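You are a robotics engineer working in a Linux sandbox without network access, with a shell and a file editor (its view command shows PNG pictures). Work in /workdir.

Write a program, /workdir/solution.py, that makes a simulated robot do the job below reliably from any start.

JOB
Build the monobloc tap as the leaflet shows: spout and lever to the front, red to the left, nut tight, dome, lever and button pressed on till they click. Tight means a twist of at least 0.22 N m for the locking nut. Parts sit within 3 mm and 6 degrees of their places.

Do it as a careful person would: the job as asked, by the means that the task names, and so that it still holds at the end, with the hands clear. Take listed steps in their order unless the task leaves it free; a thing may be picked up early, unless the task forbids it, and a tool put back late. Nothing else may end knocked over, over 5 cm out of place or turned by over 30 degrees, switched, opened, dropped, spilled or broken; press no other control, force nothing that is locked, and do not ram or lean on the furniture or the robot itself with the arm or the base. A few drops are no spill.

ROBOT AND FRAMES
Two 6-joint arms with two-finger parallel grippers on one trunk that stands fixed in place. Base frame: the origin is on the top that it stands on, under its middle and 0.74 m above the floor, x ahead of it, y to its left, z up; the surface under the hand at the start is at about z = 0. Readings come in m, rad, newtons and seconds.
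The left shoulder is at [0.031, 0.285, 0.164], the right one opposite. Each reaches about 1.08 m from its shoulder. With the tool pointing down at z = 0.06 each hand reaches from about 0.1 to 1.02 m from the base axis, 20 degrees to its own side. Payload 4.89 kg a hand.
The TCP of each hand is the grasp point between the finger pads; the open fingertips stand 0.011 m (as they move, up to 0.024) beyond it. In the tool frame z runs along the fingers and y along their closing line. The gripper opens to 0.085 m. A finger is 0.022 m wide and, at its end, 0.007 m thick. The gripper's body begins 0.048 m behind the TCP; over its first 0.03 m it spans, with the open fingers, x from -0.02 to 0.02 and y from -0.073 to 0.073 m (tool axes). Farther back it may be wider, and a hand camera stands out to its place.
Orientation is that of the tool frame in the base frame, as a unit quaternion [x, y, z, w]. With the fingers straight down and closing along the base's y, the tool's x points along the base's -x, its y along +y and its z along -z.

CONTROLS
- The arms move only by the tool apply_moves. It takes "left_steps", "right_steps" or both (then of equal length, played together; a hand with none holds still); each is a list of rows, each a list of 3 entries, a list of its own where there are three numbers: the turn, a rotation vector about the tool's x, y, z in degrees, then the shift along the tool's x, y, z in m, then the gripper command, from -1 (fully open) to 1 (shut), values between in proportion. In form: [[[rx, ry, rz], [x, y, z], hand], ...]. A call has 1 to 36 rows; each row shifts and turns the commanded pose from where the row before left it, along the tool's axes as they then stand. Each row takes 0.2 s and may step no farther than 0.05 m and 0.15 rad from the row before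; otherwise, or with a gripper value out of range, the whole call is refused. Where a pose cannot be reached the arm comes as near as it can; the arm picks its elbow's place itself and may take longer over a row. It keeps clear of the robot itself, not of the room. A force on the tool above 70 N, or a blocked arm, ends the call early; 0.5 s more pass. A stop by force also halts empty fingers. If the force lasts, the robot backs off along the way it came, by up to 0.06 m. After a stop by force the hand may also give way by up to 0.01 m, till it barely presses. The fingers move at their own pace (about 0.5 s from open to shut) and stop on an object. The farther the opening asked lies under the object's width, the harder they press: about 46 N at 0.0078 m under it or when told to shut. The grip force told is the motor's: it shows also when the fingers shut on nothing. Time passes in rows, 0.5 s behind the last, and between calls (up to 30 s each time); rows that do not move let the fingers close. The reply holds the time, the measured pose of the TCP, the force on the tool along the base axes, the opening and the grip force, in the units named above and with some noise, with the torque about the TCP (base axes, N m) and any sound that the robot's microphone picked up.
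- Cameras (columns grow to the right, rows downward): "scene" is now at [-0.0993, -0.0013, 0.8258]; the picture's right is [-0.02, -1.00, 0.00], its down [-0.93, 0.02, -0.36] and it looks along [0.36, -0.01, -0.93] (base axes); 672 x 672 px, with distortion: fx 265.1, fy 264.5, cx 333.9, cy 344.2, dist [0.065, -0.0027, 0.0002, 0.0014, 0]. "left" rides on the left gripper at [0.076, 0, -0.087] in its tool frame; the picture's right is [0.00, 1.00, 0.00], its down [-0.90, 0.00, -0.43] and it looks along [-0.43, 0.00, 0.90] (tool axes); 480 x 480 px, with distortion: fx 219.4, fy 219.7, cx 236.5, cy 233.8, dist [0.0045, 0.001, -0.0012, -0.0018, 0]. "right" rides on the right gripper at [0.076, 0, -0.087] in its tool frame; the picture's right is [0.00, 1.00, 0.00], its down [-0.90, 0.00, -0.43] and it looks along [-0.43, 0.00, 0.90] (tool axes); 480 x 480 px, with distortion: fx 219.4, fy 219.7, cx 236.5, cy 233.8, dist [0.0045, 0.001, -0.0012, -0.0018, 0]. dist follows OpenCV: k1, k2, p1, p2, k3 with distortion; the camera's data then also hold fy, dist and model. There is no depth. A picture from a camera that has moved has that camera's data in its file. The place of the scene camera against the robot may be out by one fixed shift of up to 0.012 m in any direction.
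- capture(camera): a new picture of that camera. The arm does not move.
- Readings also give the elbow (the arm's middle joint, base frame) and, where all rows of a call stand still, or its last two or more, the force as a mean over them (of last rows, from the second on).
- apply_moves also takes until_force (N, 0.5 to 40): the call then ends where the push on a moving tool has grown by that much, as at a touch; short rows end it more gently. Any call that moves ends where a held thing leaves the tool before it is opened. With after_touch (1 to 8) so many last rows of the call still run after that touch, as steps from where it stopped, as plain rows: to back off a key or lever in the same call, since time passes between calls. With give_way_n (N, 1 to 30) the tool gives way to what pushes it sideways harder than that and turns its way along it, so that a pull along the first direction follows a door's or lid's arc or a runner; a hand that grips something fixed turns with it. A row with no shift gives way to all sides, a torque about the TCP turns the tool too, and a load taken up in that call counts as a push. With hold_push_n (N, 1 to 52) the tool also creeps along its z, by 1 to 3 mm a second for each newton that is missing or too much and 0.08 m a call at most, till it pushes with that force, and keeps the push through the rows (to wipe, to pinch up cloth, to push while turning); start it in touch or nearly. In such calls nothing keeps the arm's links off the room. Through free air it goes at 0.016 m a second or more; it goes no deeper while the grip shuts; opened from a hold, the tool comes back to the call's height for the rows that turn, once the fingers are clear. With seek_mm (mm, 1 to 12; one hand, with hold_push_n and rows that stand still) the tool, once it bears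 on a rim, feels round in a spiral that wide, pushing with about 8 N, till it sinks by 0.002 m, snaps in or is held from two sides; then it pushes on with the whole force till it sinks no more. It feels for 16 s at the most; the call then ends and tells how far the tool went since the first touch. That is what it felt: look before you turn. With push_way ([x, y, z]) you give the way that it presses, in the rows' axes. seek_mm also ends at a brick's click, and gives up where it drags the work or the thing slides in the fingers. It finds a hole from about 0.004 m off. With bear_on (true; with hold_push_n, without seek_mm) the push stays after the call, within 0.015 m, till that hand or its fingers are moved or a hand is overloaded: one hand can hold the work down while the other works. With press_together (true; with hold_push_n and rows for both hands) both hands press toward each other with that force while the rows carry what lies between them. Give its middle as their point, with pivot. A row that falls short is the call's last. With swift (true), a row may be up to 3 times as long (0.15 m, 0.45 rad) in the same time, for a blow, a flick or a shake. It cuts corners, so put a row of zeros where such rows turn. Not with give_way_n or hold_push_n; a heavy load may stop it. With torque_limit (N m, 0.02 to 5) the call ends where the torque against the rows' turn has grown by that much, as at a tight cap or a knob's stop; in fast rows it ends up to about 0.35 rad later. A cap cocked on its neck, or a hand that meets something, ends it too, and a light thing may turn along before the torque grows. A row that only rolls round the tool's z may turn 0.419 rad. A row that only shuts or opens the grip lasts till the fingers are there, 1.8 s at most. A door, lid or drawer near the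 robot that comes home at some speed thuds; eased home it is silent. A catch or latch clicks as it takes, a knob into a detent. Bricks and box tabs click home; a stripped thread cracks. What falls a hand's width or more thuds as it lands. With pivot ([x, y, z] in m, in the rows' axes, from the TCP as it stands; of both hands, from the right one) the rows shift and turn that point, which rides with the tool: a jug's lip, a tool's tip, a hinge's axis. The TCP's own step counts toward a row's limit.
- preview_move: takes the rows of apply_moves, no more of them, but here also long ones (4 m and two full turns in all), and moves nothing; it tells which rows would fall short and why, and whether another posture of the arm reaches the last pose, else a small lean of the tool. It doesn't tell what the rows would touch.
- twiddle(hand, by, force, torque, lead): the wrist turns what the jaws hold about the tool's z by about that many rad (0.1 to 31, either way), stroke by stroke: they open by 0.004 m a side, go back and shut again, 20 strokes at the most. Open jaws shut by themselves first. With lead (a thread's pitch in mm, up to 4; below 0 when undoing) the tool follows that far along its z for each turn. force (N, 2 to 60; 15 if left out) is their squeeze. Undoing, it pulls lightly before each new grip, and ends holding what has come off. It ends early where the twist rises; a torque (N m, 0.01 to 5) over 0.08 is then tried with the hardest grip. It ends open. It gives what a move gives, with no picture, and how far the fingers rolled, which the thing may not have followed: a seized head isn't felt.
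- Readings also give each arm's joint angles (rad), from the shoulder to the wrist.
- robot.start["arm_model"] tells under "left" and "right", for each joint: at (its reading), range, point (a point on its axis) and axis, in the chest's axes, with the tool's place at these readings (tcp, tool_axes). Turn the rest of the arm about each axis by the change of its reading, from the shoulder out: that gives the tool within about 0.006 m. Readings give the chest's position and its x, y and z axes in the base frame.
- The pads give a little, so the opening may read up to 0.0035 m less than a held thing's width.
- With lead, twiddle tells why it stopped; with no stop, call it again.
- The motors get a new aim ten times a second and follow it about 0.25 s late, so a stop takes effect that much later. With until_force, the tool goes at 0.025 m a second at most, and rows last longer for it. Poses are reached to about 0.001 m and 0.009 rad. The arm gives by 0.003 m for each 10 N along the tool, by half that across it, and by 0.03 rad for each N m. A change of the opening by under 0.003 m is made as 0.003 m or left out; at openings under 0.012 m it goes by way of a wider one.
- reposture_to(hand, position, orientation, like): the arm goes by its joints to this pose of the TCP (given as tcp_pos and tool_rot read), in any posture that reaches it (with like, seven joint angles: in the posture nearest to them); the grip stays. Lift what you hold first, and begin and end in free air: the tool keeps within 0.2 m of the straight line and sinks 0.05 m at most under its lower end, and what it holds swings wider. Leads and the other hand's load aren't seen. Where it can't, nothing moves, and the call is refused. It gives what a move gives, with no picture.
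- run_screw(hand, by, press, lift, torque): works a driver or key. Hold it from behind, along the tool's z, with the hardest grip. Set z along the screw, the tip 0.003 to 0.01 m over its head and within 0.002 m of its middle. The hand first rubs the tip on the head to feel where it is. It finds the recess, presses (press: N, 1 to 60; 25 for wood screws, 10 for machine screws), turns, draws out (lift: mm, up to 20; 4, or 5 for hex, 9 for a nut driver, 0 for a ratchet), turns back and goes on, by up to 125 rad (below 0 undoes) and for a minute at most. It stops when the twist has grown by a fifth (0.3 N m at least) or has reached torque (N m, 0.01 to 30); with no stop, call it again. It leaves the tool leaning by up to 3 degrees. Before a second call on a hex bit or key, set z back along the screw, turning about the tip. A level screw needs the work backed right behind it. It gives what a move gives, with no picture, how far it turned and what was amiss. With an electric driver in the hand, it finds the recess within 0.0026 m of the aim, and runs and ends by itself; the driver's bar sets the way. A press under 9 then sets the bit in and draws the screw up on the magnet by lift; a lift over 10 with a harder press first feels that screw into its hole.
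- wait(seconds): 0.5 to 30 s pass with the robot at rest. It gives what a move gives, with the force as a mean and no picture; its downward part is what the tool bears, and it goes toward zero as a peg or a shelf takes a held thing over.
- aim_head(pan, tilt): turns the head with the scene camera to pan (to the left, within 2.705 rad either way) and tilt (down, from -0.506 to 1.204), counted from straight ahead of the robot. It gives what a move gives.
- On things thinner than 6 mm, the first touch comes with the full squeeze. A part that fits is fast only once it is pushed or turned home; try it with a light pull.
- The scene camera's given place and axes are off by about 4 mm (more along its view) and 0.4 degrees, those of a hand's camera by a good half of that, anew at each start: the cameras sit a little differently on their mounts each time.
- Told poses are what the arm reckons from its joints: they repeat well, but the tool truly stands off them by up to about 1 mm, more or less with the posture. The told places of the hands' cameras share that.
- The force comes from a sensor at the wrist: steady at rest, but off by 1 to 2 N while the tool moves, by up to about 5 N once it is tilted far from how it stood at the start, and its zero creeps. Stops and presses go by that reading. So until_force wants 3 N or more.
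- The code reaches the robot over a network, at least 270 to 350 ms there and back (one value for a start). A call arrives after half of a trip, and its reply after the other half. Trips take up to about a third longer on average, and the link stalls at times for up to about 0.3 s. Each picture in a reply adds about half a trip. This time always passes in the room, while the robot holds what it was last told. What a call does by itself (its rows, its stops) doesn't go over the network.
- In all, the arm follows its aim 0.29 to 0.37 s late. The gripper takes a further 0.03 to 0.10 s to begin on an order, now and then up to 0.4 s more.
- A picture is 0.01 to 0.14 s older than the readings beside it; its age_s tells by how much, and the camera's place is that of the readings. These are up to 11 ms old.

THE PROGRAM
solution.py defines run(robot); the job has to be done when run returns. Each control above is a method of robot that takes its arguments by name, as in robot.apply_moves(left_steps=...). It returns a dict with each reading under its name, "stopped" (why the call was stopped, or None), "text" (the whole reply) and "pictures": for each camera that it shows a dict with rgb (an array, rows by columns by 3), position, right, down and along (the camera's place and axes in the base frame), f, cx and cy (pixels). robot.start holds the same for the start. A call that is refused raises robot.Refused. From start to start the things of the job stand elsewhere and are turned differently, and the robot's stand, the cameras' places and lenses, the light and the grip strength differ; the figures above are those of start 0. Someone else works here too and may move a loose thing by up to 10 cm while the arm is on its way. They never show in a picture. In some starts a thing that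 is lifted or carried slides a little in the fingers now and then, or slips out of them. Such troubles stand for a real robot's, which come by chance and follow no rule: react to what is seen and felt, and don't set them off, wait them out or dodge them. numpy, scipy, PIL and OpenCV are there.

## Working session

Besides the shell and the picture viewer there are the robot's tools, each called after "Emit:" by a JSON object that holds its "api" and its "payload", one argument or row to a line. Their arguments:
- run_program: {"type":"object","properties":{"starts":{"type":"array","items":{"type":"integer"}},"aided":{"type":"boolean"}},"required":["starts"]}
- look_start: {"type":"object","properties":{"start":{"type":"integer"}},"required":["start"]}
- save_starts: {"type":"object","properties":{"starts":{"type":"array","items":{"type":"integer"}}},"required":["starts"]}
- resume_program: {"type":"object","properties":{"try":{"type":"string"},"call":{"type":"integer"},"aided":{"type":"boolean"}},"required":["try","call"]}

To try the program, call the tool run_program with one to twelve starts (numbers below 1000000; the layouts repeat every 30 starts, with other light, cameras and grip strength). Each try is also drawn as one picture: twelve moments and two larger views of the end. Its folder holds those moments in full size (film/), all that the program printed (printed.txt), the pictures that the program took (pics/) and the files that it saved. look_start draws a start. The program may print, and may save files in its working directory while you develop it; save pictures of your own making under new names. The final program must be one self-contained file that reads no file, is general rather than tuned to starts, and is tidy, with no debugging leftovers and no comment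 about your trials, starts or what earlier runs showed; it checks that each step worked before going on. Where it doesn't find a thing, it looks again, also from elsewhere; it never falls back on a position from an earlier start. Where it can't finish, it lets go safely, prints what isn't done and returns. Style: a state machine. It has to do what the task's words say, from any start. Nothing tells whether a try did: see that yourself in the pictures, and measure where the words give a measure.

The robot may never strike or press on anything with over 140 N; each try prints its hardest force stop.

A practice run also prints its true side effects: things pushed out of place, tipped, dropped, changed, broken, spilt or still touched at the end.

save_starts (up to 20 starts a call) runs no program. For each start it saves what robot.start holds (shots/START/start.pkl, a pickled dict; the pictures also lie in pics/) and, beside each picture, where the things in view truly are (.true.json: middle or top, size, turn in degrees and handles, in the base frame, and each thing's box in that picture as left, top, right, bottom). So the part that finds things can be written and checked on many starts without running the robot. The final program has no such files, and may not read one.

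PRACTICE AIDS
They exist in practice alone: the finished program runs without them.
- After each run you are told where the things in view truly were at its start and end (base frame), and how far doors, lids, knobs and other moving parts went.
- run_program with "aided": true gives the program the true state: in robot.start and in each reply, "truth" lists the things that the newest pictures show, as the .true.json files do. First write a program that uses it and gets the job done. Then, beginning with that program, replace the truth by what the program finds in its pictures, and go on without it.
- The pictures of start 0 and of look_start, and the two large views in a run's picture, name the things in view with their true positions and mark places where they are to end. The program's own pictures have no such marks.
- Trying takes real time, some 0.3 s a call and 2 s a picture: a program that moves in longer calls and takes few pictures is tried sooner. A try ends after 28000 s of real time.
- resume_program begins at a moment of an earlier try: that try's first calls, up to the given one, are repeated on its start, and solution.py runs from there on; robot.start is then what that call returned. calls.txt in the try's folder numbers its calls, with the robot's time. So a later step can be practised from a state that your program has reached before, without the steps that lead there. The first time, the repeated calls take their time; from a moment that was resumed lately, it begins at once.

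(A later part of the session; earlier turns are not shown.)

```bash
cd /workdir && cat src/00_head.py src/10_shapes.py src/15_models.py src/20_arm.py
```

```text
"""Builds the monobloc tap: finds each part with the cameras, fits it on the body and checks it.

Lengths are in metres and angles in radians unless a name or a docstring says otherwise.
A pose is a 4 x 4 matrix in the robot's base frame.
"""
import contextlib
import copy
import itertools
from dataclasses import dataclass, field, replace

import cv2
import numpy as np
from scipy.spatial import cKDTree
from scipy.spatial.transform import Rotation

MM = 0.001
DEG = np.pi / 180
X, Y, UP = np.eye(3)


# ---------------------------------------------------------------- geometry

def unit(v):
    return v / (np.linalg.norm(v, axis=-1, keepdims=True) + 1e-12)


def dot(a, b):
    return np.einsum('...i,...i->...', a, b)


def wrap(angle, period=2 * np.pi):
    return (angle + period / 2) % period - period / 2


def frame(rotation=np.eye(3), origin=np.zeros(3)):
    """Poses from rotations and origins, either of which may be a stack."""
    rotation, origin = np.asarray(rotation, float), np.asarray(origin, float)
    pose = np.zeros(np.broadcast_shapes(rotation.shape[:-2], origin.shape[:-1]) + (4, 4))
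    pose[..., :3, :3], pose[..., :3, 3], pose[..., 3, 3] = rotation, origin, 1
    return pose


def shift(x=0.0, y=0.0, z=0.0):
    return frame(origin=[x, y, z])


def turn(axis, angle):
    return frame(Rotation.from_rotvec(np.multiply.outer(angle, axis)).as_matrix())


def moved(pose, offset):
    """The pose shifted along the base axes."""
    return frame(pose[..., :3, :3], pose[..., :3, 3] + offset)


def carry(pose, points):
    return points @ pose[:3, :3].T + pose[:3, 3]


def inverse(pose):
    return np.linalg.inv(pose)


def rotation_between(a, b):
    """The rotation vector that takes pose a to pose b, along the axes of a."""
    return Rotation.from_matrix(np.swapaxes(a[..., :3, :3], -1, -2) @ b[..., :3, :3]).as_rotvec()


def distance(a, b):
    return np.linalg.norm(a[..., :3, 3] - b[..., :3, 3], axis=-1)


def heading(pose):
    return np.arctan2(pose[..., 1, 0], pose[..., 0, 0])


def tilt(pose):
    return np.arccos(np.clip(pose[..., 2, 2], -1, 1))


def combinations(*choices):
    """One flat array for each list of choices, together running through all their combinations."""
    return [values.ravel() for values in np.meshgrid(*choices, indexing='ij')]


def capsule_gaps(centres, radii, ends, capsule_radii):
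    """For each of N postures, the gap of each of K balls to the nearest of C capsules."""
    start, span = ends[:, None, :, 0], ends[:, None, :, 1] - ends[:, None, :, 0]
    offset = centres[:, :, None] - start
    along = np.clip(dot(offset, span) / (dot(span, span) + 1e-12), 0, 1)
    return (np.linalg.norm(offset - along[..., None] * span, axis=-1) - capsule_radii).min(axis=2) - radii


# ---------------------------------------------------------------- shapes (given in millimetres)

CHROME, WHITE, BRASS, BLUE, RED, WOOD, DARK, MAT, PLAIN = range(9)
ROUND = np.arange(48) * 2 * np.pi / 48


def loop(radius, z, corners=0, angles=ROUND):
    """A level circle, or a regular polygon around it with a flat toward +x."""
    if corners:
        radius = radius / np.cos(wrap(angles, 2 * np.pi / corners))
    return np.column_stack([radius * np.cos(angles), radius * np.sin(angles), z + 0 * angles])


def lathe(*profile):
    """Loops along a profile that runs outward at the bottom, then upward and inward."""
    return np.array([loop(*point) for point in profile])


def box(x, y, z):
    corners = np.array([[x[0], y[0]], [x[1], y[0]], [x[1], y[1]], [x[0], y[1]]], float)
    middle = 0 * corners + corners.mean(axis=0)
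    return np.array([np.column_stack([outline, np.full(4, height)])
                     for outline, height in ((middle, z[0]), (corners, z[0]), (corners, z[1]), (middle, z[1]))])


def disc(radius, centre):
    return lathe((radius, 0), (0, 0))[:, ::2] + centre


def pipe(radius, path):
    """A round pipe along a path in the x-z plane, shut at its far end."""
    path = np.array([[x, 0, z] for x, z in path], float)
    normals = np.cross(unit(np.gradient(path, axis=0)), -Y)
    cos, sin = np.cos(ROUND[::2, None]), np.sin(ROUND[::2, None])
    loops = [centre + radius * (cos * normal + sin * Y) for centre, normal in zip(path, normals)]
    return np.array(loops + [0 * loops[-1] + path[-1]])


def evenly(weights, count):
    """So many indices, each as often as its weight deserves."""
    return np.searchsorted(np.cumsum(weights), (np.arange(count) + 0.5) / count * weights.sum())


def scatter(quads, areas, count):
    """Points spread evenly over quadrilaterals, and the one that each lies on."""
    index = evenly(areas, count)
    u, v = (np.arange(count)[:, None] * [0.754878, 0.56984] % 1).T[:, :, None]
    q = quads[index]
    return (q[:, 0] * (1 - u) + q[:, 1] * u) * (1 - v) + (q[:, 3] * (1 - u) + q[:, 2] * u) * v, index


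def mirrors_mat(colours, normals, rays, up):
    """Where chrome throws the look down to the bench, so that it hardly stands out from it."""
    return (colours == CHROME) & (2 * dot(normals, rays) * (normals @ up) - rays @ up < -0.15)


class Shape:
    """A thing's surface, from lofts: each a stack of loops with the colours of the bands between them."""

    def __init__(self, *lofts, spacing=3 * MM):
        quads, colours, edges = [], [], []
        for loops, colour in lofts:
            loops = loops * MM
            after = np.roll(loops, -1, axis=1)
            index = sum(map(len, quads)) + np.arange(loops[1:, :, 0].size).reshape(len(loops) - 1, -1)
            quads.append(np.stack([loops[:-1], after[:-1], after[1:], loops[1:]], axis=2).reshape(-1, 4, 3))
            colours.append(np.broadcast_to(np.reshape(colour, (len(colour), -1)) if np.ndim(colour) else colour,
                                           index.shape).ravel())
            closed = np.allclose(loops[0], loops[-1])
            edges += [(loops[1:-1], after[1:-1], index[:-1], index[1:]),
                      (loops[:-1], loops[1:], np.roll(index, 1, axis=1), index),
                      (loops[:1], after[:1], index[-1:] if closed else index[:1], index[:1])]
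        self.quads, colours = np.concatenate(quads), np.concatenate(colours)
        spans = np.cross(self.quads[:, 2] - self.quads[:, 0], self.quads[:, 3] - self.quads[:, 1]) / 2
        self.normals, areas = unit(spans / MM ** 2), np.linalg.norm(spans, axis=1)
        self.low, self.high = self.quads.min(axis=(0, 1)), self.quads.max(axis=(0, 1))
        self.middle = (self.low + self.high) / 2
        self.radius = np.linalg.norm(self.quads - self.middle, axis=-1).max()

        start, end = (np.concatenate([edge[k].reshape(-1, 3) for edge in edges]) for k in (0, 1))
        faces = np.column_stack([np.concatenate([edge[k].ravel() for edge in edges]) for k in (2, 3)])
        pieces = np.ceil(np.linalg.norm(end - start, axis=1) / (1.3 * spacing) - 0.05).astype(int)
        edge = np.repeat(np.arange(len(pieces)), pieces)
        share = (np.arange(len(edge)) - np.repeat(np.cumsum(pieces) - pieces, pieces) + 0.5) / pieces[edge]
        self.edge_points = start[edge] + share[:, None] * (end - start)[edge]
        self.edge_steps = (end - start)[edge] / pieces[edge, None]
        a, b = faces[edge].T
        self.edge_normals, self.edge_colours = (self.normals[a], self.normals[b]), (colours[a], colours[b])
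        self.edge_sharp = (dot(*self.edge_normals) < np.cos(28 * DEG)) | (colours[a] != colours[b]) | (a == b)

        inner = scatter(self.quads, areas, int(areas.sum() / spacing ** 2))[0]
        self.skin = np.vstack([inner, self.edge_points[self.edge_sharp]])
        colour_share = np.bincount(colours, areas)[colours] / areas.sum()
        self.spots, index = scatter(self.quads, areas / np.minimum(colour_share, 0.05), 500)
        self.spot_normals, self.spot_colours = self.normals[index], colours[index]

    def hides(self, eye, points):
        """Which points this shape hides from an eye; both are given in the shape's frame."""
        facing = dot(self.normals, eye - self.quads[:, 0]) > 0
        corners, normals, rays = self.quads[facing] - eye, self.normals[facing], points - eye
        walls = np.cross(corners, np.roll(corners, -1, axis=1))
        through = (walls @ rays.T <= 1e-12).all(axis=1)
        return (through & (normals @ rays.T < dot(normals, corners[:, 0])[:, None] - 0.25 * MM)).any(axis=0)

    def outline(self, eye, up):
        """Points, directions and weights (lengths, less where chrome mirrors the mat) of the edges that an eye sees."""
        rays = unit(eye - self.edge_points)
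        facing = [dot(normals, rays) > 0 for normals in self.edge_normals]
        showing = [faces & ~mirrors_mat(colours, normals, rays, up)
                   for faces, colours, normals in zip(facing, self.edge_colours, self.edge_normals)]
        rim = (facing[0] != facing[1]) | (self.edge_sharp & facing[0])
        seen = np.flatnonzero(rim | (showing[0] != showing[1]))
        seen = seen[~self.hides(eye, self.edge_points[seen])]
        rays, steps = rays[seen], self.edge_steps[seen]
        contour = np.cross(self.edge_normals[0][seen] + self.edge_normals[1][seen], rays)
        directions = unit(np.where((rim & ~self.edge_sharp)[seen, None], contour, steps))
        lengths = np.abs(dot(steps, np.cross(rays, np.cross(directions, rays))))
        return self.edge_points[seen], directions, lengths * np.where((showing[0] | showing[1])[seen], 1, 0.3)

    def face(self, eye, up):
        """Points and colours of the surface that an eye sees, and how squarely it sees them."""
        rays = unit(eye - self.spots)
        facing = dot(self.spot_normals, rays)
        telling = (self.spot_colours != PLAIN) & ~mirrors_mat(self.spot_colours, self.spot_normals, rays, up)
        seen = np.flatnonzero((facing > 0.2) & telling)
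        seen = seen[~self.hides(eye, self.spots[seen])]
        return self.spots[seen], self.spot_colours[seen], facing[seen]


def cartridge_shape():
    foot = lathe((0, 0), (17.4, 0), (17.4, 4))
    foot[..., 0] = np.minimum(foot[..., 0], 10)
    body = lathe((17.4, 4), (17.4, 33.5), (11, 33.5), (11, 47.3), (4.5, 47.3, 4), (4.5, 66, 4), (0, 66))
    return Shape((np.vstack([foot, body]), [BLUE] * 5 + [WHITE] * 4), (disc(2.5, (0, 14.2, 33.7)), RED))


def lever_shape():
    hub = lathe((0, 14), (6.2, 14), (6.2, 0), (19.7, 0), (18.7, 25), (4.1, 25), (4.1, 30.5), (0, 30.5))
    handle = box((-90, -14), (-6.8, 6.8), (-5, 0))
    handle[..., 2] += 19.4 - 0.18 * handle[..., 0]
    return Shape((hub, CHROME), (handle, CHROME))


def spout_shape():
    bend = np.linspace(-25, 90, 9) * DEG
    path = [(-24, 24.4), (-60, 40.2), (-100, 57.7), *zip(-151.5 - 15 * np.sin(bend), 65 + 15 * np.cos(bend)), (-166.5, 51)]
    return Shape((lathe((22, 0), (25.4, 0), (25.4, 50), (22, 50), (22, 0)), CHROME), (pipe(10, path), CHROME))


# Each part stands on its origin as it does on the finished tap: the front is -x and the left is +y.
BASE_RING = Shape((lathe((21.7, 0), (28.4, 0), (28.4, 6.3), (26.4, 10), (21.7, 10), (21.7, 0)), CHROME))
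BEARING_RING = Shape((lathe((21.5, 0), (25.5, 0), (25.5, 8), (21.5, 8), (21.5, 0)), WHITE))
SPOUT = spout_shape()
CARTRIDGE = cartridge_shape()
NUT = Shape((lathe((21.5, 0), (23.3, 0), (23.3, 15), (16, 15, 6), (16, 26, 6), (11.4, 26), (11.4, 13.3), (21.5, 13.3),
                   (21.5, 0)), BRASS))
DOME = Shape((lathe((24.7, 0), (26.4, 0), (26.4, 20), (23.6, 30), (21, 35), (18.9, 35), (24.7, 20), (24.7, 0)), CHROME),
             (disc(24.7, (0, 0, 0)), DARK))
LEVER = lever_shape()
BUTTON = Shape((lathe((0, 3.5), (5.6, 3.5), (5.6, 0), (8.7, 0), (8.7, 9), (0, 9)), [np.where(ROUND < np.pi - 0.01, RED, BLUE)]),
               spacing=1.5 * MM)
BLOCK = Shape((box((-55, 55), (-75, 75), (0, 38)), [PLAIN, PLAIN, WHITE]),
              (disc(5.8, (-34, 52, 38.3)), RED), (disc(5.8, (-34, -52, 38.3)), BLUE),
              (lathe((20.9, 38), (20.9, 128.7), (18.9, 130.8), (18.8, 97), (0, 97)), BRASS))
REST = Shape((box((-113, 113), (-36, 36), (0, 8.5)), WOOD), (box((-104, -72), (-17.5, 17.5), (8.5, 60)), WOOD),
             (lathe((18.7, 8.5), (18.7, 22), (0, 22)) + (76.5, 0, 0), WOOD), spacing=5 * MM)
CARTON = Shape((box((-65, 65), (-150, 150), (0, 70)), WOOD), spacing=10 * MM)
LEAFLET = Shape((box((0, 2), (-210, 210), (0, 300)) @ turn(Y, 28 * DEG)[:3, :3].T, WHITE), spacing=10 * MM)

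# Yaws, in degrees, at which only its coloured marks tell a shape from itself.
LOOK_ALIKES = {CARTRIDGE: range(0, 360, 90), BUTTON: range(0, 360, 10)}
# Shapes that look much the same from below: the half turn that shows it, and the lead in merit that proves it.
UNDERSIDES = {BASE_RING: (shift(z=10 * MM) @ turn(X, np.pi), 0.05), LEVER: (shift(z=31 * MM) @ turn(X, np.pi), 0.11),
              BUTTON: (shift(z=9 * MM) @ turn(Y, np.pi), -0.08)}


# ---------------------------------------------------------------- the arms as bodies

FULL_OPENING = 0.085
PAD_HALF_WIDTH = 0.011
HAND_DOWN = frame(np.diag([-1.0, 1.0, -1.0]))
SHOULDER = np.array([0.06, 0.42, 0.164])
JOINT_RANGE = np.array([[-2.9, 2.9], [-1.6, 1.9], [0.15, 2.8], [-1.1, 4.7], [0.25, 2.89], [-2.95, 2.95]])
MAST = np.array([[[[0.028, 0, 0], [-0.228, 0, 0.83]], [[0, 0, 0], [0, 0, 0.02]]]]), np.array([0.01, 0.03])
SELF_MARGIN = 0.03


def tip_reach(opening):
    """How far the fingertips stand beyond the TCP."""
    return np.interp(opening / MM, [0, 18, 35, 50, 57, 70, 85], [24.1, 24.3, 23.3, 21.0, 19.6, 16.2, 11.0]) * MM


def hand_balls(opening):
    """Centres in the tool frame and radii of balls that cover the hand."""
    tip, half = tip_reach(opening), opening / 2
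    finger = [(x, half + 0.0035, tip - back, 0.004)
              for x in (-0.007, 0, 0.007) for back in (0.004, 0.011, 0.018, 0.026, 0.034)]
    finger += [(0, half + 0.012, tip - 0.036, 0.011), (0, half + 0.017, tip - 0.052, 0.015),
               (0, half / 2 + 0.034, -0.055, 0.016), (0, 0.052, -0.082, 0.021), (0, 0.022, -0.068, 0.02)]
    balls = finger + [(x, -y, z, r) for x, y, z, r in finger]
    balls += [(0, 0, -0.068, 0.02), (0, 0, -0.11, 0.04), (0, 0, -0.145, 0.04), (0, 0, -0.18, 0.04),
              (0.08, 0, -0.102, 0.026), (0.05, 0, -0.112, 0.02), (-0.04, 0, -0.105, 0.025)]
    balls = np.array(balls)
    return balls[:, :3], balls[:, 3]


class Posture:
    """Joint angles, their slack to the limits, and link capsules of one arm for a stack of tool poses."""

    RADII = np.array([0.075, 0.06, 0.06, 0.05, 0.055, 0.038, 0.04, 0.04, 0.04])

    def __init__(self, side, poses):
        self.poses = poses = poses.reshape(-1, 4, 4)
        flip = np.array([1, side, 1])
        x, z = poses[:, :3, 0] * flip, poses[:, :3, 2] * flip
        wrist = poses[:, :3, 3] * flip - 0.242 * z
        reach = wrist - SHOULDER
        offset = 0.134 / np.hypot(reach[:, 0], reach[:, 1])
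        swing = np.arctan2(-reach[:, 1], reach[:, 0]) - np.arcsin(np.minimum(offset, 1))
        out = np.column_stack([np.cos(swing), -np.sin(swing), 0 * swing])
        across = np.cross(UP, out)

        def in_plane(angle):
            return np.sin(angle)[:, None] * out + np.cos(angle)[:, None] * UP

        pitch = np.arctan2(-dot(z, out), -z[:, 2])
        link = in_plane(pitch + np.pi / 2)
        ahead, above = dot(reach - 0.1 * link, out), (reach - 0.1 * link)[:, 2]
        fold = np.arccos(np.clip((ahead ** 2 + above ** 2 - 0.425 ** 2 - 0.392 ** 2) / (2 * 0.425 * 0.392), -1, 1))
        lift = np.arctan2(ahead, above) - np.arctan2(0.392 * np.sin(fold), 0.425 + 0.392 * np.cos(fold))
        sideways = np.cross(z, link)
        self.roll = np.arctan2(dot(x, sideways), -dot(x, link))
        self.roll_axes = -link * flip, sideways * flip
        bend = np.arccos(np.clip(-dot(z, across), -1, 1))
        self.joints = np.column_stack([swing, lift, fold, lift + fold - pitch, bend, self.roll])
        self.slack = np.column_stack(
            [0.9 - offset, self.joints - JOINT_RANGE[:, 0], JOINT_RANGE[:, 1] - self.joints]).min(axis=1)

        shoulder = SHOULDER + 0 * out
        elbow = shoulder + 0.425 * in_plane(lift)
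        fore = elbow + 0.392 * in_plane(lift + fold)
        self.links = np.array([
            (shoulder - 0.164 * UP, shoulder - 0.12 * UP), (shoulder - 0.1 * UP, shoulder + 0.02 * UP),
            (shoulder - 0.038 * across, shoulder - 0.158 * across), (shoulder - 0.138 * across, elbow - 0.138 * across),
            (elbow - 0.027 * across, elbow - 0.147 * across), (elbow - 0.007 * across, fore - 0.007 * across),
            (fore + 0.013 * across, fore - 0.127 * across), (wrist - 0.11 * link, wrist + 0.01 * link),
            (wrist - 0.02 * z, wrist + 0.06 * z)]).transpose(2, 0, 1, 3) * flip

    def link_balls(self, first, last):
        """Balls strung along some of the links."""
        ends = self.links[:, first:last + 1]
        share = np.linspace(0, 1, 6)[:, None]
        centres = ends[:, :, None, 0] * (1 - share) + ends[:, :, None, 1] * share
        return centres.reshape(len(ends), -1, 3), np.repeat(self.RADII[first:last + 1], len(share))

    def place(self, points):
        """Points of the tool frame, in the base frame for each posture."""
        return np.einsum('nij,kj->nki', self.poses[:, :3, :3], points) + self.poses[:, None, :3, 3]


def glide(side, start, goal, stride, arc=False):
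    """Tool poses from start to goal, one for each row, with the wrist rolling evenly inside its range."""
    rolls = Posture(side, np.array([start, goal])).roll
    foot = complex(SHOULDER[0], side * SHOULDER[1])

    def at(share):
        share = share[:, None]
        origin = start[:3, 3] * (1 - share) + goal[:3, 3] * share
        if arc:
            a, b = complex(*start[:2, 3]) - foot, complex(*goal[:2, 3]) - foot
            spot = foot + a * (b / a) ** share[:, 0]
            origin[:, 0], origin[:, 1] = spot.real, spot.imag
        z = unit(start[:3, 2] * (1 - share) + goal[:3, 2] * share)
        roll = rolls[0] * (1 - share) + rolls[1] * share
        zero, quarter = Posture(side, frame(np.stack([z, z, z], axis=-1), origin)).roll_axes
        x = zero * np.cos(roll) + quarter * np.sin(roll)
        return frame(np.stack([x, np.cross(z, x), z], axis=-1), origin)

    fine = np.linspace(0, 1, 61)
    poses = at(fine)
    rows = np.maximum(distance(poses[:-1], poses[1:]) / stride,
                      np.linalg.norm(rotation_between(poses[:-1], poses[1:]), axis=1) / 0.13)
    rows = np.concatenate([[0], np.cumsum(rows + 1e-9)])
    return at(np.interp(np.linspace(0, rows[-1], int(np.ceil(rows[-1])) + 1)[1:], rows, fine))
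```

```bash
cd /workdir && cat src/30_view.py src/35_search.py
```

```text
# ---------------------------------------------------------------- pictures

CAMERA = frame(np.array([[0, -0.9034, -0.4287], [1, 0, 0], [0, -0.4287, 0.9034]]), [0.076, 0, -0.087])
MAT_COLOUR = np.array([88.0, 106.0, 78.0])


@dataclass(eq=False)
class Thing:
    """A shape at a pose. It is level if its height and tilt are known from how it rests; merit tells how well it was seen."""
    shape: Shape
    pose: np.ndarray
    level: bool = True
    merit: float = 0.0

    @property
    def middle(self):
        return carry(self.pose, self.shape.middle)

    @property
    def skin(self):
        return carry(self.pose, self.shape.skin)

    def hides(self, eye, points):
        rays = unit(points - eye)
        near = np.linalg.norm(np.cross(rays, self.middle - eye), axis=1) < self.shape.radius
        if near.any():
            local = inverse(self.pose)
            near[near] = self.shape.hides(carry(local, eye), carry(local, points[near]))
        return near


def sample(image, pixels, interpolation=cv2.INTER_LINEAR):
    """The values of an image at a stack of (column, row) places; zero outside it."""
    count = pixels.size // 2
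    grid = np.zeros((count // 256 + 1, 256, 2), np.float32)
    grid.reshape(-1, 2)[:count] = pixels.reshape(-1, 2)
    values = cv2.remap(image, grid, None, interpolation).reshape(grid.size // 2, -1)
    return values[:count].reshape(pixels.shape[:-1] + image.shape[2:])


class View:
    """One picture, balanced on the green mat, with the pose of its camera (x right, y down, z along the view)."""

    def __init__(self, picture, mount=np.eye(4), opening=None):
        axes = Rotation.from_matrix(np.column_stack([picture[k] for k in ('right', 'down', 'along')]))
        self.told = frame(axes.as_matrix(), picture['position'])
        self.pose = self.told @ mount
        self.focus = np.array([picture['f'], picture.get('fy', picture['f'])])
        self.centre = np.array([picture['cx'], picture['cy']])
        self.lens = np.array(picture.get('dist', np.zeros(5)), float)
        self.rgb = cv2.GaussianBlur(np.asarray(picture['rgb'], np.float32), (0, 0), 0.5)
        self.clear = np.pad(np.ones(np.subtract(self.rgb.shape[:2], 6), np.float32), 3)
        if opening is not None:
            self.blank_fingers(opening)
        red, green, blue = np.moveaxis(self.rgb, -1, 0)
        mat = (green ** 2 > 1.33 * red * blue) & (green > 0.88 * red) & (green > 35) & (self.clear > 0)
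        if mat.sum() > 2000:
            self.rgb = self.rgb * (MAT_COLOUR / np.median(self.rgb[mat], axis=0)).astype(np.float32)
        self.slopes = [cv2.Scharr(self.rgb, -1, *axis, scale=1 / 32) for axis in ((1, 0), (0, 1))]

    @property
    def eye(self):
        return self.pose[:3, 3]

    @property
    def tool(self):
        return self.told @ inverse(CAMERA)

    def pixels(self, points):
        """Where points of the base frame show."""
        local = (points - self.eye) @ self.pose[:3, :3]
        x, y = np.clip(np.moveaxis(local[..., :2] / np.maximum(local[..., 2:], 1e-3), -1, 0), -2.5, 2.5)
        k1, k2, p1, p2, k3 = self.lens
        r2 = x * x + y * y
        gain = 1 + r2 * (k1 + r2 * (k2 + r2 * k3))
        return np.stack([x * gain + 2 * p1 * x * y + p2 * (r2 + 2 * x * x),
                         y * gain + 2 * p2 * x * y + p1 * (r2 + 2 * y * y)], axis=-1) * self.focus + self.centre

    def blank_fingers(self, opening):
        """Marks the part of a hand camera's picture that the gripper covers."""
        tip, half = tip_reach(opening) / MM, opening / MM / 2
        for side in (-1, 1):
            for corners in (box((-11, 11), (half, half + 8), (tip - 38, tip)),
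                            box((-14, 14), (half + 3, half + 24), (tip - 60, tip - 36)),
                            box((-19, 19), (half / 2 + 8, half + 32), (-80, tip - 52)),
                            box((-20, 20), (0, 90), (-80, -50))):
                self.blank(carry(self.tool, corners.reshape(-1, 3) * [MM, side * MM, MM]))
        self.clear = cv2.erode(self.clear, np.ones((5, 5), np.uint8))

    def blank(self, points):
        """Leaves out what lies behind the hull of some points."""
        ahead = points[(points - self.eye) @ self.pose[:3, 2] > 0.01]
        if len(ahead) > 2:
            cv2.fillConvexPoly(self.clear, cv2.convexHull(self.pixels(ahead).round().astype(np.int32)), 0)

    def without(self, things):
        """The same picture with some things left out."""
        view = copy.copy(self)
        view.clear = self.clear.copy()
        for thing in things:
            view.blank(thing.skin)
        return view

    def across(self, points, directions):
        """Pixels of edge points, and the picture's directions square to the edges."""
        pixels = self.pixels(points)
        along = unit((self.pixels(points + directions * 0.1 * MM) - pixels) / MM)
        return pixels, along[..., ::-1] * [1, -1]

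    def edginess(self, pixels, normals, interpolation=cv2.INTER_LINEAR):
        """The contrast of the picture's edges that run square to the given normals."""
        dx, dy = (sample(slope, pixels, interpolation) for slope in self.slopes)
        nx, ny = normals[..., :1].astype(np.float32), normals[..., 1:].astype(np.float32)
        square, along = dx * nx + dy * ny, dx * ny - dy * nx
        return np.maximum(np.sqrt(dot(square, square)) - np.sqrt(dot(along, along)), 0)

    def outline(self, thing, others=()):
        """The edges of a thing that this picture shows: points and directions in the thing's frame, and lengths."""
        points, directions, lengths = thing.shape.outline(carry(inverse(thing.pose), self.eye), thing.pose[2, :3])
        seen = self.shows(carry(thing.pose, points), others)
        return points[seen], directions[seen], lengths[seen]

    def shows(self, points, others=()):
        """Which points are in the picture and hidden by none of some things."""
        seen = sample(self.clear, self.pixels(points)) > 0.99
        for other in others:
            seen[seen] = ~other.hides(self.eye, points[seen])
        return seen


def firmness(contrast):
    """Contrast on a scale from 0 (grain) to 1 (a plain edge)."""
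    return contrast ** 2 / (contrast ** 2 + 7.0 ** 2)


class EdgeMatch:
    """The edges of a picture that lie near a thing's outline."""

    def __init__(self, view, thing, others, reach):
        self.view = view
        self.slack = np.hypot(0.8, 0.45 * MM * view.focus[0] / np.linalg.norm(thing.middle - view.eye))
        self.points, directions, self.lengths = view.outline(thing, others)
        if not len(self.points):
            return
        self.pixels, self.normals = view.across(carry(thing.pose, self.points), directions @ thing.pose[:3, :3].T)
        steps = np.arange(-reach - 0.5, reach + 0.6, 0.5)
        places = self.pixels[:, None] + steps[:, None] * self.normals[:, None]
        contrast = view.edginess(places, self.normals[:, None], cv2.INTER_CUBIC) * sample(view.clear, places)
        before, peak, after = contrast[:, :-2], contrast[:, 1:-1], contrast[:, 2:]
        self.strengths = np.where((peak > before) & (peak >= after), firmness(peak), 0)
        self.offsets = steps[1:-1] + np.clip(0.25 * (after - before) / np.maximum(2 * peak - before - after, 1e-6), -1, 1)

    def travel(self, pose):
        """How far the outline moves across itself, in pixels, if the thing takes another pose."""
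        return dot(self.view.pixels(carry(pose, self.points)) - self.pixels, self.normals)

    def pull(self, travel, spread):
        """For each point, how much it is drawn to the edges near it, and how far."""
        misses = self.offsets - travel[:, None]
        weights = self.strengths * np.exp(-0.5 * (misses / spread) ** 2)
        total = weights.sum(axis=1)
        return total / (total + 0.25), dot(weights, misses) / (total + 1e-9)

    def agreement(self):
        return (self.strengths * np.exp(-0.5 * (self.offsets / self.slack) ** 2)).max(axis=1)


def twist(values):
    """A small motion from a shift and a rotation vector."""
    return frame(Rotation.from_rotvec(values[3:]).as_matrix(), values[:3])


def fit(thing, views, leeway, others=(), reach=4.0, axes=np.eye(3), mount_leeway=None):
    """Draws a thing's outline onto the edges of some pictures and returns it there.

    leeway tells how far off its pose may be, as shifts along and turns about the given axes. With mount_leeway
    the camera's seat on the hand is fitted too, and the views are corrected by it.
    """
    scales = np.concatenate([leeway, np.zeros(6) if mount_leeway is None else mount_leeway])
    free = np.flatnonzero(scales)
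    pivot, cameras = frame(axes, thing.middle), [view.pose for view in views]

    def placed(values):
        full = np.zeros(12)
        full[free] = values * scales[free]
        for view, camera in zip(views, cameras):
            view.pose = camera @ twist(full[6:])
        return pivot @ twist(full[:6]) @ inverse(pivot) @ thing.pose

    values = np.zeros(len(free))
    for spreads in (reach * np.array([0.6, 0.5, 0.4, 0.3]), (1.2, 1.0, 0.9, 0.8), (0.8, 0.7, 0.6, 0.6)):
        current = Thing(thing.shape, placed(values))
        matches = [EdgeMatch(view, current, others, max(2.5 * spreads[0], 2.0)) for view in views]
        matches = [match for match in matches if len(match.points)]
        if not matches:
            break
        slopes = []
        for nudge in 0.01 * np.eye(len(free)):
            pose = placed(values + nudge)
            slopes.append([match.travel(pose) / 0.01 for match in matches])
        slopes, change = [np.column_stack(columns) for columns in zip(*slopes)], 0 * values
        for spread in np.repeat(spreads, 2):
            normal, drive = np.eye(len(free)), -(values + change)
            for match, slope in zip(matches, slopes):
                weights, misses = match.pull(slope @ change, spread)
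                weights = weights * match.lengths / (6 * MM) / spread ** 2
                normal, drive = normal + slope.T * weights @ slope, drive + slope.T @ (weights * misses)
            change = change + np.linalg.solve(normal, drive)
        values = values + change
    return replace(thing, pose=placed(values))


def edge_score(thing, views, others=()):
    """The share of a thing's outline that lies on edges of the pictures."""
    matches = [match for match in (EdgeMatch(view, thing, others, 2.5) for view in views) if len(match.points)]
    return sum(match.agreement() @ match.lengths for match in matches) / (sum(m.lengths.sum() for m in matches) + 0.01)


# ---------------------------------------------------------------- finding things

FOUND, LIKELY, SURE = 0.26, 0.36, 0.4


def ramp(value, zero, one):
    return np.clip((value - zero) / (one - zero), 0, 1)


def colour_likeness(rgb):
    """How well pixels that are balanced on the mat agree with each colour, along a new first axis."""
    red, green, blue = np.moveaxis(np.log(np.maximum(rgb, 0) + 8), -1, 0)
    warm, cool, light = red - green, blue - green, (red + green + blue) / 3 - np.log(98)
    likeness = {
        MAT: ramp(np.hypot(warm + 0.165, cool + 0.275), 0.11, 0.06) * ramp(light, -0.7, -0.45) * ramp(light, 0.5, 0.35),
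        WHITE: ramp(np.hypot(warm + 0.055, cool + 0.11), 0.15, 0.07) * ramp(light, -0.6, -0.2),
        WOOD: ramp(np.hypot(warm - 0.14, cool + 0.36), 0.19, 0.11),
        DARK: ramp(light, -0.25, -0.5),
        BRASS: ramp(cool, -0.38, -0.5) * ramp(warm, -0.14, -0.06) * ramp(warm, 0.55, 0.4),
        BLUE: ramp(cool, 0.08, 0.22) * ramp(cool - warm, 0.15, 0.4),
        RED: ramp(warm, 0.1, 0.35) * ramp(warm + cool, -0.05, 0.15),
        CHROME: ramp(warm + cool, -0.4, -0.3) * ramp(np.abs(cool + 0.08), 0.38, 0.26) * ramp(warm, 0.3, 0.18)}
    return np.array([likeness[colour] for colour in sorted(likeness)])


def painted(thing, views, others=()):
    """What some pictures show on a thing's surface: pixel values, the colours that belong there, and their weights."""
    found = [(np.zeros((0, 3)), np.zeros(0, int), np.zeros(0))]
    for view in views:
        points, colours, weights = thing.shape.face(carry(inverse(thing.pose), view.eye), thing.pose[2, :3])
        places = carry(thing.pose, points)
        found.append((sample(view.rgb, view.pixels(places)), colours, weights * view.shows(places, others)))
    return [np.concatenate(column) for column in zip(*found)]


def colour_score(thing, views, others=()):
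    """How well the pictures show a thing's colours where they belong; each colour counts alike."""
    rgb, colours, weights = painted(thing, views, others)
    likeness = colour_likeness(rgb)[colours, np.arange(len(colours))]
    hits, counts = np.bincount(colours, weights * likeness, MAT), np.bincount(colours, weights, MAT)
    trust = np.minimum(counts, 4)
    return (trust @ (hits / (counts + 1e-9)) + 0.25) / (trust.sum() + 0.5)


def redness(thing, views, others=()):
    """How much redder the pictures are on a thing's red mark than on its blue; a hidden mark counts as grey."""
    rgb, colours, weights = painted(thing, views, others)
    warmth = np.log((rgb[:, 0] + 8) / (rgb[:, 1] + 8))
    means = np.bincount(colours, weights * warmth, MAT) / (np.bincount(colours, weights, MAT) + 2)
    return means[RED] - means[BLUE]


def score(thing, views, others=()):
    """From 0 to 1, how well the pictures bear out that a thing is where it is said to be."""
    return edge_score(thing, views, others) * (0.25 + 0.75 * colour_score(thing, views, others))


def share_in_view(thing, view, others=()):
    return view.shows(carry(thing.pose, thing.shape.spots[::10]), others).mean()


class Overhead:
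    """A picture redrawn as if its camera looked straight down, as maps of colours and of edges by their direction."""

    FOCUS, HALF, DIRECTIONS = 250, 360, 8

    def __init__(self, view):
        self.eye = view.eye
        steps = (np.arange(2 * self.HALF) - self.HALF) / self.FOCUS
        pixels = view.pixels(self.eye + np.stack(np.broadcast_arrays(steps, steps[:, None], -1), axis=-1))
        rgb, clear = sample(view.rgb, pixels), sample(view.clear, pixels) > 0.99
        dx, dy = (cv2.Scharr(rgb, -1, *axis, scale=1 / 32) for axis in ((1, 0), (0, 1)))
        lopsided, skew = dot(dx, dx) - dot(dy, dy), 2 * dot(dx, dy)
        contrast = np.sqrt(np.hypot(lopsided, skew))
        strength = firmness(contrast * np.minimum(1, 2.5 * contrast / (cv2.dilate(contrast, np.ones((3, 3))) + 1) - 1.3).clip(0))
        direction = np.arctan2(skew, lopsided) / 2
        edges = [strength * ramp(np.abs(wrap(direction - k * np.pi / self.DIRECTIONS, np.pi)), 32 * DEG, 15 * DEG)
                 for k in range(self.DIRECTIONS)]
        self.seeds = [(np.argwhere((edge > 0.4) & clear)[:, ::-1] - self.HALF) / self.FOCUS for edge in edges]
        self.maps = np.array([np.where(clear, cv2.dilate(layer.astype(np.float32), np.ones((2, 2))), 0.2)
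                              for layer in (*edges, *colour_likeness(rgb))], np.float32)

    def read(self, layers, points, places):
        """The maps' values at some points of a pattern, for each of the places that it is shifted to."""
        gain = self.FOCUS / (self.eye[2] - points[:, 2])
        column, row = (np.clip((places[:, k, None] + points[:, k] - self.eye[k]) * gain + self.HALF + 1,
                               0, 2 * self.HALF - 1).astype(int) for k in (0, 1))
        return self.maps[layers, row, column]

    def proposals(self, shape, stance, yaws):
        """(merit, pose) for where a shape's look from above turns up, in one stance turned by each yaw."""
        above = carry(inverse(stance), carry(stance, shape.middle) + 1.5 * UP)
        rim, directions, lengths = shape.outline(above, stance[2, :3])
        rim, directions = (part[evenly(lengths, 48)] for part in (rim, directions))
        spots, colours, _ = shape.face(above, stance[2, :3])
        spots, colours = (part[evenly(1 / np.bincount(colours)[colours] ** 0.5, 24 * bool(len(colours)))]
                          for part in (spots, colours))
        found = []
        for pose in turn(UP, yaws) @ stance:
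            edge, along = carry(pose, rim), directions @ pose[:3, :3].T
            if edge[:, 2].max() > self.eye[2] - 0.03:
                break
            layers = np.rint(np.arctan2(along[:, 0], -along[:, 1]) / np.pi * self.DIRECTIONS).astype(int) % self.DIRECTIONS
            places = np.vstack([self.eye[:2] + self.seeds[layers[k]] * (self.eye[2] - edge[k, 2]) - edge[k, :2]
                                for k in (2, 15, 28, 41)])
            places = places[on_bench(places + carry(pose, shape.middle)[:2])]
            merit = self.read(layers[::4], edge[::4], places).mean(axis=1)
            places = places[np.argsort(-merit)[:400 if len(yaws) > 1 else 4000]]
            paint = self.read(colours + self.DIRECTIONS, carry(pose, spots), places)
            merit = self.read(layers, edge, places).mean(axis=1) * (0.25 + 0.75 * (paint.sum(axis=1) + 1) / (len(spots) + 1))
            for _ in range(3 if len(yaws) > 1 else 8):
                if len(merit) and merit.max() > 0.2:
                    best = merit.argmax()
                    found.append((merit[best], moved(pose, [*places[best], 0])))
                    merit[np.abs(places - places[best]).max(axis=1) < 0.012] = 0
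        return found


@dataclass
class Stance:
    """A way for a shape to lie: its pose over the origin, and the span of yaws to try for it, in degrees.

    It is fitted level, freely, or both ways. If it is propped, the shape can lie so only on or against another thing.
    """
    pose: np.ndarray
    yaws: float
    levels: tuple
    propped: bool


def lying(shape, roll=0, pitch=0, spin=0, floor=0.0, yaws=360, leaning=False):
    """The stance of a shape that is spun and tipped by some degrees and set down on a floor."""
    pose = turn(X, roll * DEG) @ turn(Y, pitch * DEG) @ turn(UP, spin * DEG)
    pose = moved(pose, UP * (floor - carry(pose, shape.skin)[:, 2].min()))
    flat = roll % 180 == pitch % 180 == 0 and shape is not SPOUT
    return Stance(pose, yaws, (False,) if leaning else (True,) if flat else (True, False), leaning or floor > 0)


ON_FLOOR = np.array([5 * MM, 5 * MM, 0.2 * MM, 0.1 * DEG, 0.1 * DEG, 8 * DEG])
ANYHOW = np.array([5 * MM, 5 * MM, 2 * MM, 5 * DEG, 5 * DEG, 8 * DEG])


def refit(thing, views, others=(), reach=4.0):
    """A thing fitted anew to some pictures and kept above the bench, with the merit that they give it."""
    thing = fit(thing, views, ON_FLOOR if thing.level else ANYHOW, others, reach)
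    sunk, ray = -thing.skin[:, 2].min(), views[-1].eye - thing.middle
    if sunk > 1.5 * MM:
        thing = fit(replace(thing, pose=moved(thing.pose, ray * sunk / ray[2])), views, ON_FLOOR, others, 2.0)
    return replace(thing, merit=score(thing, views, others))


def likeliest(shape, poses, views, others=()):
    """The shape at that one of some poses which the pictures bear out best."""
    things = [Thing(shape, pose) for pose in poses]
    return max((replace(thing, merit=score(thing, views, others)) for thing in things), key=lambda thing: thing.merit)


def turned_best(thing, views, others=()):
    """A thing with a red mark, turned about its axis so that the mark lies where the pictures show it."""
    if thing.shape not in LOOK_ALIKES:
        return thing
    yaws = np.array(LOOK_ALIKES[thing.shape]) * DEG
    rivals = [replace(thing, pose=pose) for pose in thing.pose @ turn(UP, yaws)]
    worths = [redness(rival, views, others) for rival in rivals] + 0.035 * (yaws == 0)
    return refit(rivals[worths.argmax()], views, others)


def right_side_up(thing, views, others=()):
    """A thing as it is, or turned over if the pictures speak for that."""
    if thing.shape not in UNDERSIDES or thing.merit < FOUND or abs(thing.pose[2, 2]) < 0.8 or not views:
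        return thing
    half_turn, lead = UNDERSIDES[thing.shape]
    rival = refit(Thing(thing.shape, thing.pose @ half_turn, thing.level and thing.shape is not LEVER), views, others)
    return rival if rival.merit > score(thing, views, others) + lead * np.sign(thing.pose[2, 2]) else thing


def on_bench(places):
    return (places[:, 0] > -0.05) & (places[:, 0] < 0.8) & (np.abs(places[:, 1]) < 0.75)


def search(shape, stances, views, overheads, others=(), tries=8, share=0.55):
    """The likeliest places of a shape in some pictures, the best first."""
    proposals = []
    for stance, overhead in itertools.product(stances, overheads):
        span = np.ptp(carry(stance.pose, shape.spots)[:, :2], axis=0).max()
        count = min(int(span * stance.yaws * DEG / (7 * MM)) + 1, 120)
        yaws = (np.arange(count) / count - 0.5) * stance.yaws * DEG
        proposals += [(*proposal, stance) for proposal in overhead.proposals(shape, stance.pose, yaws)]
    tried, found = [], []
    for _, pose, stance in sorted(proposals, key=lambda proposal: -proposal[0]):
        thing = Thing(shape, pose)
        rivals = [other for other, kind in tried if kind is stance and np.linalg.norm(other.middle - thing.middle) < 0.012]
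        if len(rivals) > 3 or any(np.linalg.norm(rotation_between(other.pose, pose)) < 14 * DEG for other in rivals):
            continue
        useful = [view for view in views if share_in_view(thing, view, others) > share]
        if useful:
            tried.append((thing, stance))
            found += [turned_best(refit(Thing(shape, pose, level), useful, others, reach=3.0), useful, others)
                      for level in stance.levels]
        if len(tried) >= tries:
            break
    return sorted(found, key=lambda thing: -thing.merit)


IN_FINGERS = np.array([3 * MM, 0.4 * MM, 3 * MM, 0.7 * DEG, 5 * DEG, 1.5 * DEG])


def search_in_hand(held, view, pads):
    """Where a held thing may have slid to, the likeliest first: along the pads, and about their closing line.

    pads is a pose between them, with the tool's axes.
    """
    ray = unit(held.middle - view.eye)
    across, along = combinations(np.arange(-24, 24.1, 1) * MM, np.arange(-12, 12.1, 3) * MM)
    offsets = np.outer(across, np.cross(pads[:3, 1], ray)) + np.outer(along, ray)
    proposals = []
    for angle in np.arange(-120, 121, 4) * DEG:
        pose = pads @ turn(Y, angle) @ inverse(pads) @ held.pose
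        points, directions, lengths = view.outline(Thing(held.shape, pose))
        if lengths.sum() > 0.02:
            some = evenly(lengths, 70)
            pixels, normals = view.across(carry(pose, points[some]) + offsets[:, None], directions[some] @ pose[:3, :3].T)
            clear = sample(view.clear, pixels)
            merits = (firmness(view.edginess(pixels, normals)) * clear).sum(axis=1) / (clear.sum(axis=1) + 10)
            proposals.append((merits.max(), moved(pose, offsets[merits.argmax()])))
    found = [fit(Thing(held.shape, pose), [view], IN_FINGERS, reach=3, axes=pads[:3, :3])
             for _, pose in sorted(proposals, key=lambda proposal: -proposal[0])[:10]]
    return sorted((replace(thing, merit=score(thing, [view])) for thing in found), key=lambda thing: -thing.merit)
```

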